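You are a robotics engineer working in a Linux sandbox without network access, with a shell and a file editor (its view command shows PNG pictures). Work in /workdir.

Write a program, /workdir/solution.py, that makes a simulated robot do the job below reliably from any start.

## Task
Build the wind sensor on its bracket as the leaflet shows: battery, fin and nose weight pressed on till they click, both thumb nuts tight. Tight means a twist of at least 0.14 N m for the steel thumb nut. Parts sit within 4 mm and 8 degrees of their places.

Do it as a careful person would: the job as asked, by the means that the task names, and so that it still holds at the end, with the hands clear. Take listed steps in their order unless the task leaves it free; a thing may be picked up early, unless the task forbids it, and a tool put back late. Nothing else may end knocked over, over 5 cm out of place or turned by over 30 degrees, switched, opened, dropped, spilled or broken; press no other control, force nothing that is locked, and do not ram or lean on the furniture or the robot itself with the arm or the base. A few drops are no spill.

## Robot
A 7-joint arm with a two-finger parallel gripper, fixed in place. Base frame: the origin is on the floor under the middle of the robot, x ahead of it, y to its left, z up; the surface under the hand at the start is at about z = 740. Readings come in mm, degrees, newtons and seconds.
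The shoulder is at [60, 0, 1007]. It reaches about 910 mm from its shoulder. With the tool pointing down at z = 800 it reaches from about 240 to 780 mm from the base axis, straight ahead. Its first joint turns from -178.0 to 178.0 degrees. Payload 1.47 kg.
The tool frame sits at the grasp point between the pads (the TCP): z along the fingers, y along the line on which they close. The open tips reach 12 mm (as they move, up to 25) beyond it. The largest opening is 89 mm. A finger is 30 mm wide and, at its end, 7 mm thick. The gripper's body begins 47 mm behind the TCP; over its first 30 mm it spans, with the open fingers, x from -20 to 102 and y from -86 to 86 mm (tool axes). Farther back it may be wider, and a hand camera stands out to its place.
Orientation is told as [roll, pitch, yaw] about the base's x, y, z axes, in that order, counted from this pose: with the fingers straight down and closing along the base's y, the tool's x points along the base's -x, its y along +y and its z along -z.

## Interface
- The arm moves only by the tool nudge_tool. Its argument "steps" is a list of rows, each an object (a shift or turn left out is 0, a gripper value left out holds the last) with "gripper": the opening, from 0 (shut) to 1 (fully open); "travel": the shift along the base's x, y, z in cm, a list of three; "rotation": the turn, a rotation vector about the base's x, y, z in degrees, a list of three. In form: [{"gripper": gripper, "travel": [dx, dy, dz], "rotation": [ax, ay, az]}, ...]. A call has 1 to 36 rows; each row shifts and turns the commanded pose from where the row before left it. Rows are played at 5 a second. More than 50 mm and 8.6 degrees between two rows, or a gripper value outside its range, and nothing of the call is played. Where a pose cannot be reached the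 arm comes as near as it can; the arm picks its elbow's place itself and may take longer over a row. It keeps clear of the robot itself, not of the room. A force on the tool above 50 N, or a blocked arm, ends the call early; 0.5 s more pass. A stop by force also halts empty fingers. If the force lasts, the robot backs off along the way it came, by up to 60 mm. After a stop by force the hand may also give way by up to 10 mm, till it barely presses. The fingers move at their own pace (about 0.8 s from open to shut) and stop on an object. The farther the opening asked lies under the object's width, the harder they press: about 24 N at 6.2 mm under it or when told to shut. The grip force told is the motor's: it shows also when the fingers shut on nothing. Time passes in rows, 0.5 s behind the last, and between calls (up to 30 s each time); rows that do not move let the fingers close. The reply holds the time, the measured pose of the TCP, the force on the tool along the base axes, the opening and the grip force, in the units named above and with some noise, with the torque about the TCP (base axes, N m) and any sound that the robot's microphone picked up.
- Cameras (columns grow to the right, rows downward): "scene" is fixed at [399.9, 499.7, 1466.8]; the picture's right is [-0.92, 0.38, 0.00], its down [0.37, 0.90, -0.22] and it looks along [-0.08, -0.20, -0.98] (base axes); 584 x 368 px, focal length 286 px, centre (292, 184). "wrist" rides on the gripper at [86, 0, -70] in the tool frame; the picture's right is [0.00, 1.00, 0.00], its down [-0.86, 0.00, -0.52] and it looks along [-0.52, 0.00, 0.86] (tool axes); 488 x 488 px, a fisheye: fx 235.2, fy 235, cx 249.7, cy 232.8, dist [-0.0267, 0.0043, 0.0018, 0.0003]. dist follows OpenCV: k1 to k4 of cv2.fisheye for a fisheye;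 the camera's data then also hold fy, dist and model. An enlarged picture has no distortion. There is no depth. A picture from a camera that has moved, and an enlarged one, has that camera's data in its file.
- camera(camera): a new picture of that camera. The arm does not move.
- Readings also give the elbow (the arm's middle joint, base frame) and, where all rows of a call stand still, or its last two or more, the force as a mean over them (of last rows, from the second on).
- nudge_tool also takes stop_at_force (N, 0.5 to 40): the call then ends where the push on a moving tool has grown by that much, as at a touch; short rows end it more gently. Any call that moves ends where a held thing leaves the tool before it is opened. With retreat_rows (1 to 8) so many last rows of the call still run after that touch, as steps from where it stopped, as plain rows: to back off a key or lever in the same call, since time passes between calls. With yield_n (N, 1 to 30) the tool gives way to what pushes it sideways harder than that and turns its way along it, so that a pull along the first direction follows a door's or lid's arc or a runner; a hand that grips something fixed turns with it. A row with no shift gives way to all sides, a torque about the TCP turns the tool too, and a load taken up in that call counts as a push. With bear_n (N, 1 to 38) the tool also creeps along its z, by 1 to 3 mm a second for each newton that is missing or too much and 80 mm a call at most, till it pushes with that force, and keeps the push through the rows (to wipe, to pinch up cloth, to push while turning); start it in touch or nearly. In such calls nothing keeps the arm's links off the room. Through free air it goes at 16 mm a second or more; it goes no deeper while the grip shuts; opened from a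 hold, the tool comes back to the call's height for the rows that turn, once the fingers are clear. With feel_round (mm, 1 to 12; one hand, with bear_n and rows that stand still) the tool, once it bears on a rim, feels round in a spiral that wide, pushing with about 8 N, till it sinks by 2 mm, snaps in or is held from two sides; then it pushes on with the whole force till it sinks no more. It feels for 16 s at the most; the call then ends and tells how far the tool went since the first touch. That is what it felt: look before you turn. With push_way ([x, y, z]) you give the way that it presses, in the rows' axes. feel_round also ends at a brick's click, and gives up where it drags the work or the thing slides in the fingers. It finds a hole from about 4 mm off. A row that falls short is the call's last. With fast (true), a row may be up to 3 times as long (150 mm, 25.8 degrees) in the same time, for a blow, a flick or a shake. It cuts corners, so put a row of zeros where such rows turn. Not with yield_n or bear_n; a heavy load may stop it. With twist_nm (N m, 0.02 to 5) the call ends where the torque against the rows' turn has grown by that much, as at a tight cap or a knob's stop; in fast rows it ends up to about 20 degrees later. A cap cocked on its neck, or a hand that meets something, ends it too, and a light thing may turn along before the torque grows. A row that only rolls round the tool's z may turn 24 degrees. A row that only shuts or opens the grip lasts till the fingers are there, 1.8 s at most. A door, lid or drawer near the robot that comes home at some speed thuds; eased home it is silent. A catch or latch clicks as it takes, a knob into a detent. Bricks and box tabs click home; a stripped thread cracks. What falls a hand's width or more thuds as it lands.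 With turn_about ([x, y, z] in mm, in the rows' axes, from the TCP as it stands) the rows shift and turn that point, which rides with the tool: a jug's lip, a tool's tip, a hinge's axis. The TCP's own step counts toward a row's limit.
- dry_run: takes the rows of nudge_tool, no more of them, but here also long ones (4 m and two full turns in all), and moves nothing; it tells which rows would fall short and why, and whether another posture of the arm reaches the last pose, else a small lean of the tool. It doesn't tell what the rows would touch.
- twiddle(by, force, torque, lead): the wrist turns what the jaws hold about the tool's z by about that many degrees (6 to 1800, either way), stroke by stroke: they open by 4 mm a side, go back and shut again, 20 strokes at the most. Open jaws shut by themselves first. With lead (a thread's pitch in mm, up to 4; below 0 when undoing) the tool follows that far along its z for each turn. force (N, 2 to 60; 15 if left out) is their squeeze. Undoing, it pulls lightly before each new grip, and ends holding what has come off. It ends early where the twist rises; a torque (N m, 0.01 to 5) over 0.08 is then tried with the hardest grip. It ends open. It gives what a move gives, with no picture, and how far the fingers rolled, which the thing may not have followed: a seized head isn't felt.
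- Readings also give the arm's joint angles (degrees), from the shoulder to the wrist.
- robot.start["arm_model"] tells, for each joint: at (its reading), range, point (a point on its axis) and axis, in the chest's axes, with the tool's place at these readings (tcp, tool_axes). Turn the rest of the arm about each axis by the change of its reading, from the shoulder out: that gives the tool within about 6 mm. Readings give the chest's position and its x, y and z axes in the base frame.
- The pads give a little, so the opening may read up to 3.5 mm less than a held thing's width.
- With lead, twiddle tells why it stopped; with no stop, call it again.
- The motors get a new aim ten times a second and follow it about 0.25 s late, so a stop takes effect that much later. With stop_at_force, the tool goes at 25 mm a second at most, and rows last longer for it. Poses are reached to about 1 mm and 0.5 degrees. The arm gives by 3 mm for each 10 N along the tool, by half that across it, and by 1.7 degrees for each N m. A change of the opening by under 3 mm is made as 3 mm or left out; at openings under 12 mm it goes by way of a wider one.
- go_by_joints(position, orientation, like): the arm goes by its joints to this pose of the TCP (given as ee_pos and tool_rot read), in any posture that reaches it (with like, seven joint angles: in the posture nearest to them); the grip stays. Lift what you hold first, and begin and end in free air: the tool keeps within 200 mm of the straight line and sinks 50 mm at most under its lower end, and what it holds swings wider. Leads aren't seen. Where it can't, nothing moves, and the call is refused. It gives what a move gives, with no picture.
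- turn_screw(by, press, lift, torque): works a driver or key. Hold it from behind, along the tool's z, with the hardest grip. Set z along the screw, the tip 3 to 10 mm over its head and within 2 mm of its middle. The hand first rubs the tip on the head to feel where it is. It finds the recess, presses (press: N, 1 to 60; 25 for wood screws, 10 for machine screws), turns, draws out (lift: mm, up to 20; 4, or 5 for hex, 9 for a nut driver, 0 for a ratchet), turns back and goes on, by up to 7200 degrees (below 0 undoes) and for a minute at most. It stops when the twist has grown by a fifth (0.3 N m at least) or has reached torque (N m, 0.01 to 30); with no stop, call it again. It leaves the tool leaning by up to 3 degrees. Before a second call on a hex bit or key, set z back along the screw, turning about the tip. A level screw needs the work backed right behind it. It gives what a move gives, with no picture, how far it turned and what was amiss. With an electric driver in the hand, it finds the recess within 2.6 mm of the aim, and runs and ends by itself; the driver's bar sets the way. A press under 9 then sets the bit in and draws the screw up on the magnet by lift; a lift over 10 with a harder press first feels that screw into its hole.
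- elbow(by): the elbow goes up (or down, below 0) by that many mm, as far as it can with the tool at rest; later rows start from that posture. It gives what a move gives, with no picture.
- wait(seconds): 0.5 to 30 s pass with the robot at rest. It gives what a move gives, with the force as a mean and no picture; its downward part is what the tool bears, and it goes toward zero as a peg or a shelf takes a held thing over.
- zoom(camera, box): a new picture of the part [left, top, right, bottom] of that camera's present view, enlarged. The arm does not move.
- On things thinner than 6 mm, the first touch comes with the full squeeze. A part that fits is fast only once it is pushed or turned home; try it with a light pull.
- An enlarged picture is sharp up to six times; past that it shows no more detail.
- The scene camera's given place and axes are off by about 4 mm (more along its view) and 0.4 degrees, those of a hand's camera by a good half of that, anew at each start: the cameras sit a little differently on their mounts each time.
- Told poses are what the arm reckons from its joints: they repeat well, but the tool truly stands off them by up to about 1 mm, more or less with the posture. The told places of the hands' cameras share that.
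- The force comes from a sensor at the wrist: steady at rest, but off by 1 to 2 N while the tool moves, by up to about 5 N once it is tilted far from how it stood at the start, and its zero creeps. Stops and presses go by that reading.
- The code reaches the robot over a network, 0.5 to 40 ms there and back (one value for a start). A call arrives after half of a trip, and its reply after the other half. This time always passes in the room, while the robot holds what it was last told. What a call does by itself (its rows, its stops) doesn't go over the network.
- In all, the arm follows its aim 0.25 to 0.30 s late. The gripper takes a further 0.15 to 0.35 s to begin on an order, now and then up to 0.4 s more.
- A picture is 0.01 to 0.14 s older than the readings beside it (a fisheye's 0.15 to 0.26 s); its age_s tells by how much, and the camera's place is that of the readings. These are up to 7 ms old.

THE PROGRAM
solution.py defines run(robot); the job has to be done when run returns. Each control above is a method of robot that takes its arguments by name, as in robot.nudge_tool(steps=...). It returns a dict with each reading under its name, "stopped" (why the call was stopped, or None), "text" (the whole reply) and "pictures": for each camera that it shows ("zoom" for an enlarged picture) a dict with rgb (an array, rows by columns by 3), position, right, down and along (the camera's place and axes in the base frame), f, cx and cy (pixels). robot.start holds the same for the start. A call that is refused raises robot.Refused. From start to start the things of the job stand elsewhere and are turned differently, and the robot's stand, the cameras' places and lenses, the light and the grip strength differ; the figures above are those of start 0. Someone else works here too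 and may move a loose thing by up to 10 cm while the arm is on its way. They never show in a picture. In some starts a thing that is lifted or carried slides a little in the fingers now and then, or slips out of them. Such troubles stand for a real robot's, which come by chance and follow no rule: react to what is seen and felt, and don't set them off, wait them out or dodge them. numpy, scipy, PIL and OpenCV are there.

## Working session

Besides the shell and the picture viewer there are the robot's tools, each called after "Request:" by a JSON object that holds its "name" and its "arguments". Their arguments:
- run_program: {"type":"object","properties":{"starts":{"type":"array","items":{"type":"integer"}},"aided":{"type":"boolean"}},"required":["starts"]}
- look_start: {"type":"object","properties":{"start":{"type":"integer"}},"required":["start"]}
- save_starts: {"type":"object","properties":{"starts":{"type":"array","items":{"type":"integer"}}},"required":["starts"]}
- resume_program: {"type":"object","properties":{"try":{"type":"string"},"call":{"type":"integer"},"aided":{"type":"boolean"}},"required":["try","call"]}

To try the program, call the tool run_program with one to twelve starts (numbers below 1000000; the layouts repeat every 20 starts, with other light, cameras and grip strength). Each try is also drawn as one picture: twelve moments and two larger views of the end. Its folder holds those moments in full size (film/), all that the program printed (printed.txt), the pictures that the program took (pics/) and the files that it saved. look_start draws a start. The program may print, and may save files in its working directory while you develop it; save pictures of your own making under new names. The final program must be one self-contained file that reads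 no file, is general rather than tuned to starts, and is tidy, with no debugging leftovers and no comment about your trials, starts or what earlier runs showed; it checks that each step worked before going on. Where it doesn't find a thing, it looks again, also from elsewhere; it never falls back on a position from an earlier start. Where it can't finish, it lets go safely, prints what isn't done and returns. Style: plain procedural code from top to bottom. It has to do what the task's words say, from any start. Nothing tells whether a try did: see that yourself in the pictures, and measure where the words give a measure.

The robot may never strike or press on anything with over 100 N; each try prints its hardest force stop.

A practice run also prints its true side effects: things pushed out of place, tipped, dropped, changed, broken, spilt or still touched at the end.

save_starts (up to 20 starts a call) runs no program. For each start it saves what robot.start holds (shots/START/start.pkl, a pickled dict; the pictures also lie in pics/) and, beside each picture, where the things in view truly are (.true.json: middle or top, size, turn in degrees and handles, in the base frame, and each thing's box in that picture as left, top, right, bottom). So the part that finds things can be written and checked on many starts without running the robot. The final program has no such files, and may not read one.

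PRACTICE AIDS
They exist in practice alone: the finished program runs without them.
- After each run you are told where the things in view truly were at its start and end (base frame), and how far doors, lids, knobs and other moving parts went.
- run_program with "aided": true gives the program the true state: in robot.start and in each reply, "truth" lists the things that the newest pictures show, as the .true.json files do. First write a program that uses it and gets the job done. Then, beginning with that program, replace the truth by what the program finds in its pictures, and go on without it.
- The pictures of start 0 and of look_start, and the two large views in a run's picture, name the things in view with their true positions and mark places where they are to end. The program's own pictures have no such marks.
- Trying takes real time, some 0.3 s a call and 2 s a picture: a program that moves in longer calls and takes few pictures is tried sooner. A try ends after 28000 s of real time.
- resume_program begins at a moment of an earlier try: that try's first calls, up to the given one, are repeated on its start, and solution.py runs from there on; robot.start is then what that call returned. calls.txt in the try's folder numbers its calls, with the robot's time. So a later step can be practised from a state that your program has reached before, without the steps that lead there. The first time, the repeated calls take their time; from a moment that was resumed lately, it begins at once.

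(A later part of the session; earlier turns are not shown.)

```bash
cd /workdir/dev; cat e_hand.py f_find.py
```

```text
from d_arm import *
# ---------------------------------------------------------------- measuring things

STANDING = (2, 2, 0.7, 0, 0, 4)
LOOSE = (3, 3, 3, 4, 4, 4)
HELD = (1.5, 1.5, 1.5, 4, 4, 4)
EDGE_ON = (0.3, 0.5, 0.5, 0.5, 0.5, 0.5)
SEEN, CLEARLY_SEEN = 0.6, 0.88


def kind_of(name):
    return name.rstrip(" 123")


def riders_of(base):
    """The parts that turn with the hub or the vane."""
    return [name for name, item in world.items() if item.base == base != "bracket"]


def others_than(*names):
    return [(item.model.solids, item.pose) for name, item in world.items() if name not in names]


def in_sight(points, T, *names):
    """The share of these points, on the named things, that nothing hides from the camera of a tool at T."""
    arm.lens.pose = T @ CAMERA
    near = [(solids, pose) for solids, pose in others_than(arm.held, *names) if norm(pose[:3, 3] - points[0]) < 330]
    return seen(arm.lens, points, near).mean()


def body_of(name):
    """Some points all over a thing."""
    item = world[name]
    return apply(item.pose, item.model.skin[::1 + len(item.model.skin) // 30])


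def put(name, pose):
    """Notes where a thing is now, with what rides on it."""
    for rider in riders_of(name):
        world[rider].pose = pose @ inverse(world[name].pose) @ world[rider].pose
    world[name].pose = pose


def carry_along():
    if arm.held:
        put(arm.held, arm.pose @ arm.in_hand)


def picture_of(name, margin=6.0):
    come_to_rest()
    carry_along()
    item = world[name]
    return snap(apply(item.pose, item.model.skin), margin)


def pivoted(T, frame, axis, angles):
    """The poses that T takes when it is turned by these angles about an axis of a frame."""
    return [frame @ turn(**{axis: angle}) @ inverse(frame) @ T for angle in angles]


def turns(frame, axis, angles):
    return pivoted(np.eye(4), frame, axis, angles)


def rest_of(model, T):
    """Of the ways in which a thing can rest, the number of the one nearest to a pose."""
    return int(np.argmax([rest[2, :3] @ T[2, :3] for rest in model.rests]))


def has_fallen(name):
    return rest_of(world[name].model, world[name].pose) > 0


def level_frame(model, rest):
    """The frame in the middle of a model that is level when it rests like this."""
    return shift(*model.skin.mean(0)) @ turn(*-rotvec(rest))


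def measure(name, views, spread, turnings=([np.eye(4)],), reach=8.0, enough=CLEARLY_SEEN, ways=np.eye(3)[:2], fewest=0, **options):
    """Fits a thing to views; tells whether it was seen. While the fit is poor, searches through one turning after the other.

    A turning is a list of moves to try on the thing, in its own axes.
    """
    item, firm = world[name], [rider for rider in riders_of(name) if rider != "fin"]
    others = others_than(name, *firm)
    riders = [(world[rider].model, inverse(item.pose) @ world[rider].pose) for rider in firm]
    model = SimpleNamespace(**{**vars(item.model), "riders": riders})
    best = fit(model, item.pose, views, spread, 3.0, others, **options)
    for moves in turnings:
        if best.support < enough:
            guesses = [start @ move for start in (best.pose, item.pose) for move in moves]
            found = search(model, guesses, views, spread, reach, others, ways, **options)
            best = found if (found.support - best.support) * found.count > 6 else best
    say('measure', name, views[0].n, offset(item.pose, best.pose), 'support %.2f' % best.support, best.count)  # DBG
    was_seen = best.support > SEEN and best.count >= fewest
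    if was_seen:
        put(name, best.pose)
    return was_seen


def label_side(T, view):
    """Which end of a battery at T has the lettering: 1 for its top, -1 for its bottom, 0 if the view doesn't tell."""
    for side, z in ((1, 32), (-1, 0)):
        points = apply(T, np.mgrid[-13:13:27j, -4:4:9j, z:z + 1].reshape(3, -1).T)
        if side * T[:3, 2] @ unit(view.pose[:3, 3] - points[0]) > 0.25 and seen(view, points).mean() > 0.9:
            blue, white = np.percentile(sample(view.rgb, project(view, points))[:, 0] + 8, (30, 92))
            return side if white > 1.45 * blue else -side
    return 0


def right_way_up(model, T, view):
    return T @ shift(z=32) @ HEAD if model is BATTERY and label_side(T, view) < 0 else T


def measure_on_table(name):
    item, view = world[name], picture_of(name)
    level = level_frame(item.model, item.model.rests[rest_of(item.model, item.pose)])
    spread = STANDING if lean_of(item.pose @ level) < 0.01 and item.model is not CUP else LOOSE
    seen_there = measure(name, [view], spread, [turns(level, "z", range(-12, 13, 3))], about=level)
    item.pose = right_way_up(item.model, item.pose, view)
    return seen_there


def measure_in_hand():
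    """Finds how the held part sits between the fingers now."""
    item, views = world[arm.held], [picture_of(arm.held)]
    pads = inverse(item.pose) @ arm.pose @ shift(z=tip_of(arm.opening) - 5)
    turnings = [turns(pads, "y", range(-30, 31, 3))]
    if item.model is CUP:
        turnings += [turns(shift(*BOWL.centre), axis, range(-24, 25, 3)) for axis in "yxzy"]
    if item.model is VANE:
        turnings += [turns(np.eye(4), "z", np.arange(-21, 22, 1.5)), turns(pads, "y", np.arange(-21, 22, 1.5))]
        views.append(snap(apply(item.pose, BOSS)))
    spread, enough = (EDGE_ON, SEEN) if item.model is FIN and arm.width < 10 else (HELD, CLEARLY_SEEN)
    if not (arm.opening > arm.width / 2 and measure(arm.held, views, spread, turnings, 8, enough, arm.pose[:3, [0, 2]].T, about=pads,
                                                    squeezed=views[0].tool if item.model is CUP else None)):
        raise Trouble(f"the {arm.held} isn't seen in the hand")
    arm.in_hand = inverse(arm.pose) @ item.pose


def measure_base(base, focus=None, any_way=False):
    """Measures the bracket, or the hub or the vane with what rides on it, from where the hand is."""
    item, middle = world[base], shift(z=14)
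    views = [] if focus is None else [snap(apply(item.pose, focus), 6)]
    if base == "bracket":
        return measure(base, views, (2, 2, 0.5, 0, 0, 0), reach=4, enough=0.75)
    fine, length = (1, 128) if base == "vane" else (3, 28)
    turnings = [[turn(z=yaw) @ nod for yaw in range(-span, span + 1, fine) for nod in turns(middle, "y", nods)]
                for span, nods in [(3, range(-6, 7, 2)), (30, (-3, 0, 3))] + any_way * [(180, [0])]]
    whole = snap(item.pose[:3, 3], length + 14) if any_way else picture_of(base, 14)
    from_above = unit(whole.pose[:3, 3] - item.pose[:3, 3])[2] > 0.4
    return measure(base, [whole] + views, (0.8, 0.8, 0.6, 1, 1.5, 3 if from_above else 0.3), turnings[:3 * from_above], 1.25, 0.75,
                   fewest=100 * (base == "vane"), about=middle, axle=apply(world["bracket"].pose, AXLES[base]))


# ---------------------------------------------------------------- taking and leaving

def set_grip(opening):
    return play([arm.aim], opening)


def feel_to(T, force, step=2.0):
    """Goes straight toward T until it pushes with this force; gives the distance that is left."""
    play(between(arm.aim, T, step, 2), stop_at_force=force)
    return norm(arm.pose[:3, 3] - T[:3, 3])


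def bear_down(force, rows=8, at=None, **options):
    """Pushes down with a force. The arm gives sideways under it, so the tool may be brought back to a pose."""
    return play([arm.aim if at is None else at] * rows, bear_n=float(np.clip(force + arm.idle_force[2], 1, 38)),
                push_way=[0, 0, -1], **options)


def hover(name, grip):
    set_grip(grip.opening)
    travel(world[name].pose @ grip.tool @ shift(z=-40))


def take_hold(name, grip):
    """From just over a thing, goes down to it and shuts the fingers on it."""
    goal = world[name].pose @ grip.tool
    go_straight(goal @ shift(z=-28))
    if feel_to(goal, 6, 4) > 3:
        go_straight(goal @ shift(z=-40), 10)
        raise Trouble(f"the fingers met something on the way to the {name}")
    if arm.reply["stopped"]:
        go_straight(shift(z=1) @ arm.aim)
    arm.width = grip.width
    set_grip(0)
    if not max(2, grip.width - 5) < arm.opening < grip.width + 3 + 0.5 * abs(grip.askew):
        let_go()
        raise Trouble(f"the fingers missed the {name}")


def start_carrying(name, grip):
    arm.held, arm.in_hand = name, inverse(arm.pose) @ world[name].pose @ grip.tool @ inverse(grip.shut)


def let_go():
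    carry_along()
    set_grip(max(arm.width, arm.opening) + 10)
    arm.held = arm.width = None
    feel_to(arm.aim @ shift(z=-40), 15, 8)
from e_hand import *
# ---------------------------------------------------------------- finding things

CELL, SPAN = 2.0, 560
# Ranges of lightness, warmth and redness, as logarithms of ratios to the table's colour.
SHADES = {"grey": [(-1.0, 9), (-0.8, -0.11), (-9, 9)], "black": [(-9, -0.8), (-0.6, 0.15), (-9, 9)],
          "white": [(-0.55, 9), (-0.35, -0.08), (-9, 9)], "blue": [(-9, 9), (-9, -0.45), (-9, 9)],
          "brass": [(-9, 9), (0.2, 9), (-9, -0.12)], "wood": [(-9, 9), (0.2, 9), (-0.3, 0.3)],
          "red": [(-9, 9), (0.3, 9), (0.25, 9)]}
KINDS = {"bracket": (BRACKET, "grey black"), "cup stand": (CUP_STAND, "wood"),
         "fin stand": (FIN_STAND, "wood"), "fin": (FIN, "red"), "vane": (VANE, "grey"), "hub": (HUB, "grey"), "cup": (CUP, "black"),
         "battery": (BATTERY, "blue"), "nose": (NOSE, "brass"), "nut": (NUT, "white"), "bearing": (BEARING, "grey blue")}
STANDS = ["cup stand", "fin stand"]
STANCES = [(490, 350, 15), (620, 280, 25), (330, 280, 20), (720, 230, 25)]
# What could be taken for a part of vivid colour; for the others it is anything but the fin and the nose.
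LOOK_ALIKES = {"fin": ["leaflet"], "battery": ["leaflet", "bearing"], "nose": ["leaflet", "bracket"] + STANDS}
PALE_BODY = [(31, y, z) for y in range(-15, 16, 3) for z in (-54, -57, -60)]
table = SimpleNamespace(tone=None, spots=[])
chance = np.random.default_rng(0)


def largest_part(mask):
    labels, count = ndimage.label(mask)
    return labels == np.bincount(labels.ravel(), minlength=2)[1:].argmax() + 1


def tone_of(rgb):
    """Lightness, warmth and redness."""
    return np.log(cv2.GaussianBlur(rgb, (0, 0), 0.7) + 8) @ np.array([[1 / 3, 1, 1], [1 / 3, 0, -2], [1 / 3, -1, 1]])


def table_map(view):
    """Lays a wide view flat on the table: its colours, where the top is bare and where something lies on it."""
    eye, steps = view.pose[:3, 3], np.arange(-SPAN, SPAN, CELL)
    grid = np.stack(np.meshgrid(eye[0] + steps, eye[1] + steps, TABLE), -1)[:, :, 0]
    pixels = project(view, grid)
    shown = ndimage.binary_erosion(seen(view, grid.reshape(-1, 3)).reshape(grid.shape[:2])
                                   & (norm(pixels - view.middle) < 1.1 * view.f), iterations=3)
    tone = tone_of(sample(view.rgb, pixels))
    light = tone[..., 0]
    smooth = ndimage.maximum_filter(light, 7) - ndimage.minimum_filter(light, 7) < 0.16
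    neutral = np.median(sample(tone_of(view.rgb), project(view, apply(view.tool, PALE_BODY))), 0)
    plain = largest_part(shown & smooth & (tone[..., 1] > neutral[1] + 0.04) & (light > np.percentile(light, 90) - 0.6))
    if plain.sum() * CELL ** 2 < 30000:
        return None
    table.tone = np.median(tone[plain], 0)
    tone = tone - table.tone
    like = (norm(tone[..., 1:]) < 0.12) & (abs(tone[..., 0] + 0.1) < 0.42)
    bare = largest_part(ndimage.binary_opening(shown & like))
    top = cv2.fillConvexPoly(np.zeros(bare.shape, np.uint8), cv2.convexHull(cv2.findNonZero(bare.astype(np.uint8))), 1)
    return SimpleNamespace(eye=eye, grid=grid, tone=tone, shown=shown, bare=bare, top=ndimage.binary_erosion(top, iterations=3))


def cells_of(chart, points):
    """Where points show on a table map, as its columns and rows."""
    ray = points - chart.eye
    return (ray[..., :2] * ((TABLE - chart.eye[2]) / ray[..., 2:].clip(max=-20)) + SPAN) / CELL


def outlines(placed_solids, to_pixels, shape):
    """A mask of the pixels that these solids, each list of them with its pose, hide in some picture."""
    mask = np.zeros(shape, np.uint8)
    for solids, T in placed_solids:
        for solid in solids:
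            pixels = to_pixels(apply(T, skin([solid], norm(solid.hi - solid.lo) / 6))).clip(-5000, 5000)
            cv2.fillConvexPoly(mask, cv2.convexHull(np.round(pixels).astype(np.int32)), 1)
    return mask > 0


def covered(chart, placed_solids, margin=4.0):
    """The cells of a table map that these solids hide."""
    return ndimage.distance_transform_edt(~outlines(placed_solids, lambda points: cells_of(chart, points), chart.bare.shape)) * CELL <= margin


def likeness(tone, kind):
    """How well each pixel has one of the shades of a kind of thing, from 0 to 1."""
    ranges = np.array([SHADES[shade] for shade in KINDS[kind][1].split()])[:, None, None]
    inside_by = np.minimum(tone - ranges[..., 0], ranges[..., 1] - tone) / [0.4, 0.12, 0.15]
    return (inside_by.min(-1).max(0) + 0.5).clip(0, 1)


def best_spots(chart, probes, spots, yaws):
    """For each yaw, the best of the spots for a thing whose probes, pairs of points and a map, should all score high."""
    found = []
    for yaw in yaws:
        score = 1
        for points, values in probes:
            cells = cells_of(chart, spots[:, None] + apply(turn(z=yaw), points))
            cells = np.round(cells).astype(int).clip(0, len(values) - 1)
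            score = score * values[cells[..., 1], cells[..., 0]].mean(1)
        found.append((score.max(), upright(spots[score.argmax()], yaw)))
    return sorted(found, key=lambda pair: -pair[0])


def leaflet_pose(chart):
    """The leaflet is light along its foot and sides, and has bare table next to them."""
    foot = shift(*BOARD[:3, 3] * [1, 1, 0])
    probes = []
    for k, values in ((9, 1.0 * (chart.shown & ~chart.bare & (chart.tone[..., 0] > -0.4) & (chart.tone[..., 1] < 0))), (-9, 1.0 * chart.bare)):
        for edge in ([line((-200, k, 0), (200, k, 0), 20)], [line((x, 10, 0), (x, 70, 0), 6) for x in (k - 210, 210 - k)]):
            probes.append((apply(inverse(foot) @ BOARD, np.vstack(edge)[:, :3]), cv2.GaussianBlur(values, (0, 0), 3.5)))
    border = ndimage.maximum_filter(probes[0][1], 9) * ndimage.maximum_filter(chart.bare, 9) > 0.3
    if not border[::3, ::3].any():
        return 0.0, None
    _, T = best_spots(chart, probes, chart.grid[::3, ::3][border[::3, ::3]], azimuth(chart.eye) - 90 + np.arange(-80, 81, 2))[0]
    score, T = best_spots(chart, probes, chart.grid[norm(chart.grid - T[:3, 3]) < 25], yaw_of(T) + np.arange(-3, 3.1, 0.5))[0]
    return score, T @ inverse(foot)


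def yaws_of(model, rest):
    """The yaws to try for a thing that rests like this: the longer it is, the closer together."""
    size = np.ptp(apply(rest, model.skin)[:, :2], axis=0).max()
    return np.arange(0, max(model.symmetry if lean_of(rest) < 1 else 360, 1), np.clip(round(400 / size), 2, 10))


def coarse_poses(chart, model, values):
    """Scores and poses, best first, in which a thing would cover cells with high values."""
    rest = model.rests[0]
    points = apply(rest, model.skin)
    middle = np.r_[np.median(points[:, :2], 0), 0]
    probes = [(chance.permutation(points)[:90] - middle, values)]
    size = np.ptp(points[:, :2], axis=0).max()
    stride = 1 + int(size / 100)
    cells = chart.grid[::stride, ::stride][ndimage.maximum_filter(values, 9)[::stride, ::stride] > 0.3]
    height, under_eye = chart.eye[2] - TABLE, np.r_[chart.eye[:2], TABLE]
    spots = cells + (under_eye - cells) * np.median(points[:, 2]) / height
    spots = spots[norm(spots - under_eye) < 1.15 * height]
    if not len(spots):
        return []
    around = np.mgrid[-1:1:40j, -1:1:40j, :1].reshape(3, -1).T * (size * 0.7 + 25) + np.median(points, 0)
    gap = cdist(around[:, :2], points[:, :2]).min(1)
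    probes.append((around[abs(gap - 18) < 6][::3] - middle, 1 - 0.6 * values))
    return [(score, T @ shift(*-middle) @ rest) for score, T in best_spots(chart, probes, spots, yaws_of(model, rest))]


def poses_in_stand(chart):
    """Scores and poses, best first, of the fin either way round in its stand."""
    if "fin stand" not in world:
        return []
    stand = world["fin stand"].pose
    probes = [(apply(FIN.rests[0], FIN.skin[::5]), likeness(chart.tone, "fin") * chart.shown)]
    return [(score, T @ FIN.rests[0]) for score, T in best_spots(chart, probes, stand[None, :3, 3], yaw_of(stand) + np.array([0, 180]))]


def wide_look(T):
    """Goes to T and maps the table from there; None where it can't. Notes where the top has room to spare."""
    try:
        travel(T)
    except Trouble:
        return None
    come_to_rest()
    reply = arm.robot.camera(camera="wrist")
    view = hand_view(reply["pictures"]["wrist"])
    keep_view(view, reply, "wrist")  # DBG
    chart = table_map(view)
    if chart:
        roomy = ndimage.distance_transform_edt(chart.bare) * CELL > 30
        table.spots.extend(chart.grid[::10, ::10][roomy[::10, ::10]])
    return chart


def overlook(bearing, reach=490, height=350, lean=15):
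    """A tool pose high over the table, on this bearing from the shoulder."""
    bearing = np.clip(bearing, 8 - SWING, SWING - 8)
    point = apply(upright(arm.shoulder * [1, 1, 0], bearing), [reach, 0, TABLE + height])
    return tool_pose(point, bearing + 180, lean, bearing)


def overlooks(bearing):
    """Tool poses from which to look over the table about this bearing, the most promising first."""
    ways = sorted(itertools.product((0, -32, 32, -64, 64), STANCES), key=lambda way: STANCES.index(way[1]) + abs(way[0]) / 30)
    return [overlook(bearing + by + chance.uniform(-6, 6), *stance) for by, stance in ways if abs(bearing + by) < SWING + 16]


def pick_out(kind, chart, free):
    """Tries the likeliest place for a thing in an enlarged picture; gives the best fit there, or None."""
    model = KINDS[kind][0]
    values = cv2.GaussianBlur(likeness(chart.tone, kind) * free, (0, 0), 1.2)
    poses = poses_in_stand(chart) if kind == "fin" else coarse_poses(chart, model, values)
    if not poses or poses[0][0] < 0.25:
        return None
    (top, best), middle = poses[0], model.skin.mean(0)
    guesses = [T for score, T in poses if score > 0.75 * top and norm(apply(T, middle) - apply(best, middle)) < 30]
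    view = snap(apply(best, model.skin), 12)
    spread = {"bracket": (2, 2, 3, 0.5, 0.5, 2), "cup": LOOSE}.get(kind, STANDING)
    found = search(model, guesses[:72], [view], spread, 10, others_than(), about=level_frame(model, model.rests[0]))
    say('pick_out', kind, view.n, 1, '%.2f %.2f' % (top, found.support), found.count, len(guesses), found.pose[:3, 3], found.pose[2, :3])  # DBG
    return found


def survey(chart, names):
    """Looks on a table map for those of these things whose places aren't known."""
    unknown = chart.top & chart.shown & ~covered(chart, others_than())
    for kind in KINDS:
        free, misses = unknown.copy(), 0
        while misses < 3 and (name := next((n for n in names if kind_of(n) == kind and n not in world), None)):
            found = pick_out(kind, chart, free)
            if found is None:
                break
            hides = covered(chart, [(KINDS[kind][0].solids, found.pose)])
            free &= ~hides
            if found.support > (0.55 if kind in ["bracket"] + STANDS else 0.65) and found.count > 20:
                world[name], unknown = SimpleNamespace(model=KINDS[kind][0], pose=found.pose, base=None), unknown & ~hides
            else:
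                misses += 1


def find(names, bearing):
    """Looks for the missing ones of these things from one place after another; tells whether all were found."""
    for T in overlooks(bearing):
        if any(name not in world for name in names) and (chart := wide_look(T)):
            survey(chart, names)
    return all(name in world for name in names)


def look_alikes(kind):
    """The solids of the known things whose colour could be taken for that of a kind of part."""
    is_alike = lambda other: other in LOOK_ALIKES[kind] if kind in LOOK_ALIKES else other not in ("fin", "nose")
    return others_than(*(name for name in world if not is_alike(kind_of(name))))


def patches(chart, kind):
    """The places of the patches that nothing known accounts for; first those with most of a part's colour."""
    coloured = (likeness(chart.tone, kind) > 0.5) & ~covered(chart, look_alikes(kind))
    strange = ~chart.bare & ~covered(chart, others_than(), 10)
    mask = ndimage.binary_opening((coloured | strange) & chart.top & chart.shown)
    labels, count = ndimage.label(ndimage.binary_dilation(mask, iterations=4))
    areas = sorted((mask & (labels == i + 1) for i in range(count)), key=lambda area: -(area * (0.1 + coloured)).sum())
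    spots = [chart.grid[area].mean(0) for area in areas if 70 < area.sum() * CELL ** 2 < 9000]
    spots = [spot + (chart.eye - spot) * 12 / (chart.eye[2] - TABLE) for spot in spots]
    return [spot for spot in spots if norm((spot - chart.eye)[:2]) < 1.15 * (chart.eye[2] - TABLE)]


def colour_map(view, kind):
    """How well each pixel has a part's colour; it is left open where something known may hide the part or mimic it."""
    ahead = lambda placed: [(solids, T) for solids, T in placed if (T[:3, 3] - view.pose[:3, 3]) @ view.pose[:3, 2] > 20]
    mimics, hides = (outlines(placed, lambda points: project(view, points), view.rgb.shape[:2])
                     for placed in (ahead(look_alikes(kind)) + view.blockers, ahead(others_than())))
    mimics = ndimage.binary_dilation(mimics, iterations=3)
    return np.where(mimics, 0.4, np.maximum(likeness(tone_of(view.rgb) - table.tone, kind), 0.4 * hides)).astype(np.float32)


def blot(values, middle, radius):
    """Some pixels of the patch of high values that has most of itself near a middle, counted from there."""
    mask = ndimage.binary_opening(values > 0.7, iterations=2)
    labels = ndimage.label(ndimage.binary_dilation(mask, iterations=8))[0][mask]
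    pixels = np.argwhere(mask)[:, ::-1] - middle
    if not len(pixels):
        return np.zeros((1, 2))
    best = np.bincount(labels, np.exp(-(2 * norm(pixels) / radius) ** 2)).argmax()
    return chance.choice(pixels[labels == best], 32)


def tumbled(kind, spot, views):
    """Poses of any sort near a spot in which a part would lie on its colour, and on all of it, in the views; best first."""
    model, maps = KINDS[kind][0], [colour_map(view, kind) for view in views]
    middle = model.skin.mean(0)
    points = chance.permutation(model.skin)[:90] - middle
    size = norm(points).max()
    scales = [view.f / norm(spot - view.pose[:3, 3]) for view in views]
    blots = [blot(values, project(view, spot), (size + 15) * scale) / scale for view, values, scale in zip(views, maps, scales)]

    def scores(rotations, places, blur):
        cloud = (rotations.as_matrix() @ points.T).transpose(0, 2, 1) + places[:, None]
        total = -(TABLE - 1 - cloud[..., 2].min(1)).clip(min=0) / 6
        for view, values, scale, b in zip(views, maps, scales, blots):
            pixels = project(view, cloud)
            a, b = np.float32((pixels - project(view, spot)) / scale), np.float32(b)
            gaps = ((a * a).sum(-1)[..., None] - 2 * a @ b.T).min(1) + (b * b).sum(1)
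            total += sample(cv2.GaussianBlur(values, (0, 0), blur * scale), pixels).mean((1, 2))
            total += (1 / (1 + gaps / (4 + blur) ** 2)).mean(1)
        return total

    rotations = Rotation.random(6000, random_state=chance)
    places = spot + chance.normal(size=(6000, 3)) * (4 + size / 5)
    places[:, 2] = TABLE - (rotations.as_matrix()[:, 2] @ points.T).min(1) + chance.exponential(6, 6000)
    kept = np.argsort(-scores(rotations, places, 4))[:120]
    for step in np.geomspace(7, 0.5, 18):
        each = np.repeat(kept, 20)
        jolts = chance.normal(size=(len(each), 6)) * step * (np.arange(len(each)) % 20 > 0)[:, None]
        rotations, places = Rotation.from_rotvec(jolts[:, 3:] / size) * rotations[each], places[each] + jolts[:, :3] / 2
        score = scores(rotations, places, 0.5 + step / 3)
        kept = 20 * np.arange(120) + score.reshape(120, 20).argmax(1)
    return [shift(*places[i]) @ turn(*rotations[i].as_rotvec(degrees=True)) @ shift(*-middle) for i in kept[np.argsort(-score[kept])]]


def is_convincing(kind, found, views, *ignored):
    """Whether a fit rests on enough of a part, well supported; and a battery, a plain box, has to be blue."""
    model = KINDS[kind][0]
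    if found.support < 0.72 or found.count < 0.35 * sum(len(visible_edges(model, found.pose, view)) for view in views):
        return False
    points = apply(found.pose, model.skin)
    tones = [sample(tone_of(view.rgb), project(view, points[seen(view, points, others_than(*ignored))])) for view in views]
    return kind != "battery" or likeness(np.vstack(tones)[None] - table.tone, kind).mean() > 0.3


def identify(kind, spot, views):
    """The pose of a part that lies near a spot in whatever way; None where the views don't show one."""
    model, guesses, others = KINDS[kind][0], tumbled(kind, spot, views), others_than()
    middle = model.skin.mean(0)
    fits = [fit(model, T, views, LOOSE, 3, others, about=shift(*middle)) for T in distinct(model, guesses, 14)]
    for rest in model.rests:
        centred = shift(*-apply(rest, middle) * [1, 1, 0]) @ rest
        level = [upright((*place[:2], TABLE), yaw) @ centred for place in (apply(guesses[0], middle), spot) for yaw in yaws_of(model, rest)]
        fits.append(search(model, level, views, LOOSE if model is CUP else STANDING, 10, others, about=level_frame(model, rest)))
        fits[-1].support += 0.03
    say('identify', kind, views[0].n, spot, ' '.join('%.2f' % f.support for f in fits))  # DBG
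    found = next((f for f in sorted(fits, key=lambda f: -f.support) if is_convincing(kind, f, views)), None)
    found and say('identified', '%.2f' % found.support, found.count, found.pose[:3, 3], found.pose[2, :3])  # DBG
    return found and functools.reduce(lambda T, view: right_way_up(model, T, view), views, found.pose)
```

```bash
cd /workdir/dev; cat g_plan.py; cat dbg.py chaos.py
```

```text
from f_find import *
# ---------------------------------------------------------------- grips

def grip_at(tool, width, cost, askew=0.0, about=np.eye(4)):
    """A grip; one that comes at the part askew, about an upright line, turns it square as it shuts."""
    return SimpleNamespace(tool=about @ turn(z=askew) @ inverse(about) @ tool, shut=tool, width=width, askew=askew,
                           opening=width + 13 + 0.8 * abs(askew), cost=cost + abs(askew) / 2)


def pinch(point, yaw, lean, width, cost=0.0, aside=None, askew=0.0):
    """A grip from above on the upright line through a point, with the pads reaching down to that point.

    The fingers close along yaw + 90 and lean about that line; their middle may be set aside.
    """
    aside = np.clip(lean / 3, -9, 9) if aside is None else aside
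    lift = (15 - aside * np.sign(lean)) * abs(np.sin(np.radians(lean)))
    tool = shift(*point) @ shift(z=lift) @ turn(z=yaw) @ POINTING_DOWN @ turn(y=lean) @ shift(aside, 0, -tip_of(width))
    return grip_at(tool, width, cost + abs(lean) / 5, askew, shift(*point))


def bite(grip, top):
    """How much of a part's upright middle line, up to this height, lies well between the pads."""
    points = apply(inverse(grip.shut), np.arange(0, top, 0.5)[:, None] * UP)
    return 0.5 * ((abs(points[:, 0]) < 13) & (points[:, 2] < tip_of(grip.width) - 0.5)).sum()


def across(frame, width, depth, cost, askew=0.0):
    """A grip that closes along a frame's y and comes along its z, till the tips are depth beyond its origin."""
    return grip_at(frame @ shift(z=depth - tip_of(width)), width, cost, askew, shift(*frame[:3, 3]))


def rim_grip(spin, lean, flip, depth=5.0):
    """A grip across a cup's rim, spun away from the line of its peg, and leaning away from the side of its mouth."""
    frame = shift(*BOWL.centre) @ turn(y=spin) @ turn(x=-90) @ turn(y=lean) @ turn(z=flip)
    return across(frame, 40, depth, abs(spin) / 10 + abs(wrap(lean, 180)) / 15 + (5 - depth) / 2)


def edge_grip(height, lean, flip, askew=0.0, depth=7.0):
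    """A grip on the fin from edge to edge, where they run side by side."""
    frame = shift(0.43 * height, 0, height) @ turn(y=23) @ turn(x=lean) @ POINTING_DOWN @ turn(z=90 + flip)
    return across(frame, 33, depth + abs(askew) / 4, 8 + abs(lean) / 20 + (7 - depth) / 2, askew)


def fallen_grips(kind):
    """Grips from all round, for a part that may lie anyhow."""
    product, circle_of = itertools.product, lambda step: range(-180, 180, step)
    if kind == "cup":
        return [rim_grip(spin, lean, flip, depth) for spin, lean, flip, depth
                in product(range(-60, 61, 12), [*circle_of(12), 177.7, -177.7], (0, 180), (5, 0, -1, -2))]
    if kind == "fin":
        return ([edge_grip(*way) for way in product((28, 34), circle_of(10), (0, 180), [0], (7, 1.3))]
                + [across(shift(x, 0, z) @ turn(y=lean) @ turn(z=flip), 4, depth, 7 - depth / 2) for (x, z), lean, flip, depth
                   in product([(4, 16), (12, 34), (18, 54), (15, 12), (21, 27)], circle_of(8), (0, 180), (10, 4))])
    lines = {"battery": [(upright((0, 0, 16), yaw), 22 + yaw % 180 / 6.4) for yaw in circle_of(90)],
             "vane": [(shift(x, 0, 6) @ turn(x=side), 11.8) for x in (30, 50) for side in circle_of(90)]}.get(kind)
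    if lines is None:
        z, width = {"bearing": (11, 22), "hub": (6.6, 56), "nut": (9.5, 27.8), "nose": (8, 20)}[kind]
        lines = [(upright((0, 0, z), yaw), width) for yaw in circle_of(15)]
    return [across(frame @ turn(y=lean), width, depth, (7 - depth) / 2)
            for (frame, width), lean, depth in product(lines, circle_of(9), (7, 3, 0, -3))]


def standing_grips(kind, fine):
    product = itertools.product
    yaws, leans = (range(0, 360, 6), range(-60, 61, 5)) if fine else (range(0, 360, 15), range(-40, 41, 8))
    if kind == "cup":
        angles = range(-60, 61, 6) if fine else range(-45, 46, 15)
        return [rim_grip(*way) for way in product(angles, angles, (0, 180))]
    if kind == "fin":
        skews = (0, -5, 5, -10, 10, -15, 15) if fine else (0,)
        return ([pinch((x, 0, z), yaw, lean, 4, (z - 16) / 5, askew=askew) for (x, z), yaw, lean, askew
                 in product([(4, 16), (9, 26), (14, 38), (16, 50)], (0, 180), range(-84, 85, 6), skews)]
                + [edge_grip(*way) for way in product((30, 36), range(-90, 91, 6), (0, 180), skews)])
    if kind == "battery":
        return [pinch((0, 0, 15), yaw, lean, 22 + yaw % 180 / 6.4, yaw % 180 / 90) for yaw, lean in product(range(0, 360, 90), leans)]
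    heights, top, width = {"bearing": ((13, 7, 2), 21, 22), "hub": ((15.5, 19), 28, 18), "vane": ((13.5, 18), 28, 20),
                           "nut": ((4.5, 1, 9), 15.5, 27.8), "nose": ((4, 1, 8), 15.5, 20)}[kind]
    grips = [pinch((0, 0, heights[0]), yaw, lean, width) for yaw, lean in product(yaws, leans)]
    if fine:
        grips += [pinch((0, 0, z), yaw, lean, width, 2 + heights.index(z) + 0.6 * max(0, abs(aside) - 9), aside) for z, yaw, lean, aside
                  in [*product(heights, range(0, 360, 10), range(-50, 51, 10), (-9, 0, 9)),
                      *product(heights, range(0, 360, 6), range(-15, 16, 5), (-11, 11))]]
    grips = [grip for grip in grips if bite(grip, top) >= 3]
    if kind == "vane":
        grips += [pinch((x, 0, 2), yaw, lean, 11.8, x / 15) for x, yaw, lean in product((28, 60), (0, 180), leans)]
    return grips


@functools.cache
def grips_for(kind, use):
    """The grips for a kind of part, cheapest first: to fit it, square ones to make it fast,
    plain ones, fine ones for tight places, or those for a fallen one."""
    if use == "fallen":
        grips = fallen_grips(kind)
    elif use == "square" and kind == "fin":
        grips = [pinch((2, 0, 14), yaw, lean, 4) for yaw in (0, 180) for lean in range(-40, 41, 4)]
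    elif use in ("fit", "square") and kind == "nut":
        grips = [pinch((0, 0, 4.5), yaw, lean, 27.8, 0.6 * abs(lean), 0) for yaw in range(0, 360, 15) for lean in range(-8, 9, 2)]
    else:
        grips = standing_grips(kind, use == "fine" or (use == "fit" and kind == "fin"))
    return sorted(grips, key=lambda grip: grip.cost)


# ---------------------------------------------------------------- planning

tried = collections.Counter()


def way_is_clear(way, opening, points):
    return bool(way) and all(clearance(*stop, opening, points) > 1 for stop in way[1::2] + way[-1:])


def stance(T, opening, points, lift=0.0):
    """How awkward it is for the arm to work at this pose, and its joint angles there. Infinite where it can't.

    The hand has to be able to draw back along its fingers, and to rise by lift.
    """
    best = np.inf, None
    for joints in postures(T) if hand_height(T, opening) > 0.3 else []:
        gap = clearance(T, joints, opening, points)
        cost = twistedness(joints) + max(0, 8 - gap) / 1.5 + 1.5 * max(0, 3.5 - gap)
        if gap > 1 and cost < best[0]:
            back, up = straight_way(T, joints, T @ shift(z=-40)), straight_way(T, joints, shift(z=lift) @ T)
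            if up and way_is_clear(back, opening, points):
                cost += max(0, 48 - min(joints[3], back[-1][1][3] + 5, up[-1][1][3] + 5)) / 5
                best = min(best, (cost, joints), key=lambda pair: pair[0])
    return best


def ways_out(name, points):
    """The shortest level shifts after which a part, which may lie under something, can be lifted."""
    item = world[name]
    points = points[norm(points - item.pose[:3, 3]) < norm(item.model.skin).max() + 160]

    def gap(v):
        return -depth_in(item.model.solids, apply(inverse(shift(*v) @ item.pose), points)).max(initial=-25)

    found, now = [], gap(0 * UP)
    for far, angle in [(0, 0)] + list(itertools.product((15, 30, 45, 60), range(0, 360, 30))):
        v = apply(turn(z=angle), [far, 0, 0])
        if (all(gap(v * share + 2 * UP) > min(now, 1) - 1 for share in np.linspace(0, 1, far // 7 + 1))
                and all(gap(v + z * UP) > min(now + z / 15 - 2, 3) for z in range(6, 61, 6))):
            found.append(v)
            if far == 0 or len(found) == 8:
                break
    return found


def way_out(T, joints, width, shifts, points):
    """The first of these shifts that the hand can follow as well, and then rise."""
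    for v in shifts:
        aside = shift(*v + 2 * UP) @ T
        if way_is_clear(way_through(T, joints, between(T, aside, 8) + between(aside, shift(z=22) @ aside, 8)), width, points):
            return v
    return None


def best_grip(name, places, use, limit=np.inf, lift=20.0):
    """The cheapest grip with which a part can be taken where it lies and set in one of the places."""
    item, points, plan, known = world[name], obstacles(name), None, {}
    shifts = ways_out(name, obstacles(name, f"{name} stand"))
    for grip in grips_for(kind_of(name), use) if shifts and places else []:
        T = item.pose @ grip.tool
        if grip.cost >= limit - 0.3:
            break
        if (hand_height(T, grip.width) < 0.4 or all(hand_height(place @ grip.shut, grip.width) < 0.4 for place in places)
                or len(places) == 1 and not postures(places[0] @ grip.shut)):
            continue
        cost, joints = stance(T, grip.opening, points)
        cost += grip.cost + 2 * tried[name, id(grip)]
        if cost < limit - 0.3:
            cost += 6 * (1 - in_sight(body_of(name), T @ shift(z=-40), name))
        out = way_out(T, joints, grip.width, shifts, points) if cost < limit - 0.3 else None
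        for place in places if out is not None else []:
            key = np.round(place @ grip.shut, 2).tobytes()
            known[key] = known.get(key) or stance(place @ grip.shut, grip.width + 10, points, lift)
            if cost + known[key][0] < limit - 0.1:
                limit = cost + known[key][0]
                plan = SimpleNamespace(cost=limit, name=name, grip=grip, place=place, out=out)
    return plan


def spun(T, symmetry):
    """All the poses in which a thing looks as it does at T."""
    return [T @ turn(z=angle) for angle in range(0, 360, symmetry or 30)]


def spare_places(name, rest, rise):
    """Poses just over the bare table, well within reach and away from the sensor, from which a part comes to rest."""
    item, spots = world[name], np.array(table.spots)
    if name == "fin" and rest == 0:
        return [T @ shift(z=12) @ FIN.rests[0] for T in spun(world["fin stand"].pose, 180)] if "fin stand" in world else []
    points = np.vstack([obstacles(name)[::5], apply(world["bracket"].pose, SENSOR.skin)])
    gaps = cdist(spots[:, :2], points[:, :2]).min(1)
    costs = (abs(norm((spots - arm.shoulder)[:, :2]) - 500) / 60 + norm(spots - item.pose[:3, 3]) / 200
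             + (90 - gaps).clip(min=0) / 6 + (abs(np.array([azimuth(spot) for spot in spots])) - 95).clip(min=0))
    rests = spun(item.model.rests[rest], item.model.symmetry if rest else 360)
    rise -= min(5, lowest(item.model, rests[0]))
    foot, chosen, places = apply(rests[0], item.model.skin[::7]) * [1, 1, 0], [], []
    for spot in spots[np.argsort(costs)[:600]]:
        if len(chosen) < 3 and all(norm(spot - other) > 80 for other in chosen):
            poses = [upright(spot, yaw) @ shift(*-foot.mean(0)) for yaw in range(0, 360, 30)]
            poses = [shift(z=rise) @ T @ R for T in poses if cdist(apply(T, foot), spots).min(1).max() < 30
                     and cdist(apply(T, foot)[:, :2], points[:, :2]).min() > 30 for R in rests]
            chosen, places = chosen + [spot] * bool(poses), places + poses
    return places
import pickle, time, os
VIEWS=[]; CALLS=[0]
def keep_view(view,reply,cam='zoom'):
    p=dict(reply["pictures"][cam]); p['rgb']=cv2.imencode('.png',np.asarray(p['rgb'],np.uint8))[1]; VIEWS.append(dict(pic=p,tool=arm.pose.copy(),opening=arm.opening,joints=arm.joints.copy(),mount=arm.mount.copy(),held=arm.held,in_hand=arm.in_hand,truth=reply.get('truth'),world={k:v.pose.copy() for k,v in world.items()}))
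    view.n=len(VIEWS)-1
    pickle.dump(VIEWS[-1],open('view%03d.pkl'%view.n,'wb')); VIEWS[-1]=None
np.set_printoptions(suppress=True,precision=2,linewidth=170)
class Logged:
    def __init__(s,r): s.r=r; s.start=r.start; s.Refused=r.Refused; s.f=open('log.txt','w'); s.t0=time.time()
    def __getattr__(s,k):
        def call(**a):
            try: rep=getattr(s.r,k)(**a); CALLS[0]+=1
            except s.Refused as e: print('# REFUSED',k,e,{x:np.round(y,1).tolist() for x,y in a.items() if x!="steps"},file=s.f,flush=True); raise
            short={x:((len(y),np.round(np.sum([r.get('travel',[0,0,0]) for r in y],0)*10,2).tolist(),np.round(np.sum([r.get('rotation',[0,0,0]) for r in y],0),2).tolist()) if x=='steps' else np.round(y,2).tolist() if not isinstance(y,str) else y) for x,y in a.items()}
            extra={x:y for x,y in rep.items() if x not in ('pictures','truth','text','time_s','ee_pos','tool_rot','wrist_force','moment','width','grasp_force','joint angles','elbow','chest position','chest axes') and y is not None and x[:6] not in('joints','stoppe') and 'times' not in x}; extra.update({'stopped':rep['stopped'][:70]} if rep.get('stopped') else {})
            words=[l for l in rep['text'].split('\n') if l.split(':')[0] not in rep and k!='zoom']
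            print(CALLS[0],k,short,'t',rep.get('time_s'),'real %d'%(time.time()-s.t0),*([len(VIEWS)] if k=='zoom' else [rep.get(x) for x in ('ee_pos','tool_rot','wrist_force','moment','width','grasp_force','joint angles')]),extra,' | '.join(words),file=s.f,flush=True)
            return rep
        return call
def say(*a):
    print('#',*a,file=arm.robot.f,flush=True)
def checkpoint(tag):
    a={k:v for k,v in vars(arm).items() if k not in('robot','reply')}
    w={n:{k:v for k,v in vars(i).items() if k!='model'} for n,i in world.items()}
    pickle.dump((a,w,CALLS[0],(table.spots,lost,table.tone),[{k:v for k,v in vars(x).items()} for x in STEPS]),open(f'state_{tag}.pkl','wb')); say('checkpoint',tag,CALLS[0])
def restore(robot,run,tag):
    import glob
    a,w,CALLS[0],top,steps=pickle.load(open(glob.glob(f'/workdir/runs/{run.rstrip("/")}{"" if run[-1]=="/" else "*"}/state_{tag}.pkl')[0],'rb'))
    vars(arm).update(a); world.clear(); table.spots[:]=top[0]; table.tone=top[2] if len(top)>2 else None; lost.update(top[1])
    for n,i in w.items(): world[n]=SimpleNamespace(model=LEAFLET if n=='leaflet' else KINDS[kind_of(n)][0],**i)
    for x,y in zip(STEPS,steps): vars(x).update({k:v for k,v in y.items() if k not in('kind','base','seat','entry','rests_at','focus')})
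    if robot: arm.robot=Logged(robot); note(robot.start); arm.aim=a['aim']
def from_truth(t):
    c,y=np.array(t['centre']),t['yaw']; foot=[c[0],c[1],t['foot_top_z'][0]]; n=t['name']
    if n=='wind cup': return 'cup',CUP,upright(c,y)@turn(y=-10.5)@turn(x=-90)@shift(-33,-5.5,-7)
    if n=='vane arm': return 'vane',VANE,upright(foot,y)@shift(-36)
    if n=='tail fin': return 'fin',FIN,upright(foot,y)@shift(-6,0,12)
    k,m={'bearing':('bearing',BEARING),'rotor hub':('hub',HUB),'nose weight':('nose',NOSE),'sensor battery':('battery',BATTERY),'steel thumb nut':('nut',NUT),'cup stand':('cup stand',CUP_STAND),'fin stand':('fin stand',FIN_STAND),'leaflet':('leaflet',LEAFLET)}[n]
    return k,m,upright(foot,y)
def seed0(robot):
    learn_arm(robot); arm.robot=Logged(robot); arm.mount=nudged(np.eye(4),[1.71,-0.52,1.24,0.07,-0.05,-0.31])
    world['bracket']=SimpleNamespace(model=BRACKET,pose=upright((530.5,347.7,740),-44.8)); world['leaflet']=SimpleNamespace(model=LEAFLET,pose=upright((709,602,740),-40))
    world['fin stand']=SimpleNamespace(model=FIN_STAND,pose=upright((772,163,740),-53))
    for t in robot.start['truth']:
        k,m,T=from_truth(t)
        if k in('cup','bearing','nut'): k+=' %d'%(1+sum(n[:-2]==k for n in world))
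        world[k]=SimpleNamespace(model=m,pose=T)
def told(name):
    t=[t for t in arm.robot.camera(camera='scene')['truth'] if name in t['name']]
    for x in t: say('truth',x['name'],apply(inverse(world['bracket'].pose),x['centre']),'yaw',wrap(x['yaw']-yaw_of(world['bracket'].pose)),'tilt',x['tilt'],x['foot_top_z'])
_follow,_pick,_probe,_persist,_learn=follow,pick,probe,persist,learn_arm
CH=SimpleNamespace(due=None,count=0,rng=None,P=0.45,MAX=6,kinds=collections.Counter())
def learn_arm(robot):
    _learn(robot); CH.rng=np.random.default_rng(int(abs(robot.start['pictures']['wrist']['rgb'].astype(int).sum()))%100000)
def slip():
    CH.count+=1; CH.kinds[kind_of(arm.held)]+=1; k=kind_of(arm.held); say('CHAOS',arm.held,CH.due,'height %.0f'%(arm.pose[2,3]-TABLE)); CH.due=None
    set_grip(arm.opening+14); set_grip(0)
    raise Trouble('chaos')
def pick(plan):
    _pick(plan); CH.due=None
    if CH.rng.random()<CH.P/(1+2*CH.kinds[kind_of(plan.name)]) and CH.count<CH.MAX: CH.due=CH.rng.choice(['now','way','way','way','over'])
    if CH.due=='now': slip()
def follow(kind,way,halvings=2):
    if arm.held and CH.due=='way' and kind=='joints' and len(way)>6:
        due,CH.due=CH.due,None; _follow(kind,way[:CH.rng.integers(3,len(way))]); CH.due=due; slip()
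    _follow(kind,way,halvings)
def probe(todo,over):
    if CH.due: slip()
    return _probe(todo,over)
def persist(action,*a):
    try: return _persist(action,*a)
    except Trouble as e:
        say('GAVE UP',e); told('')
        raise
```

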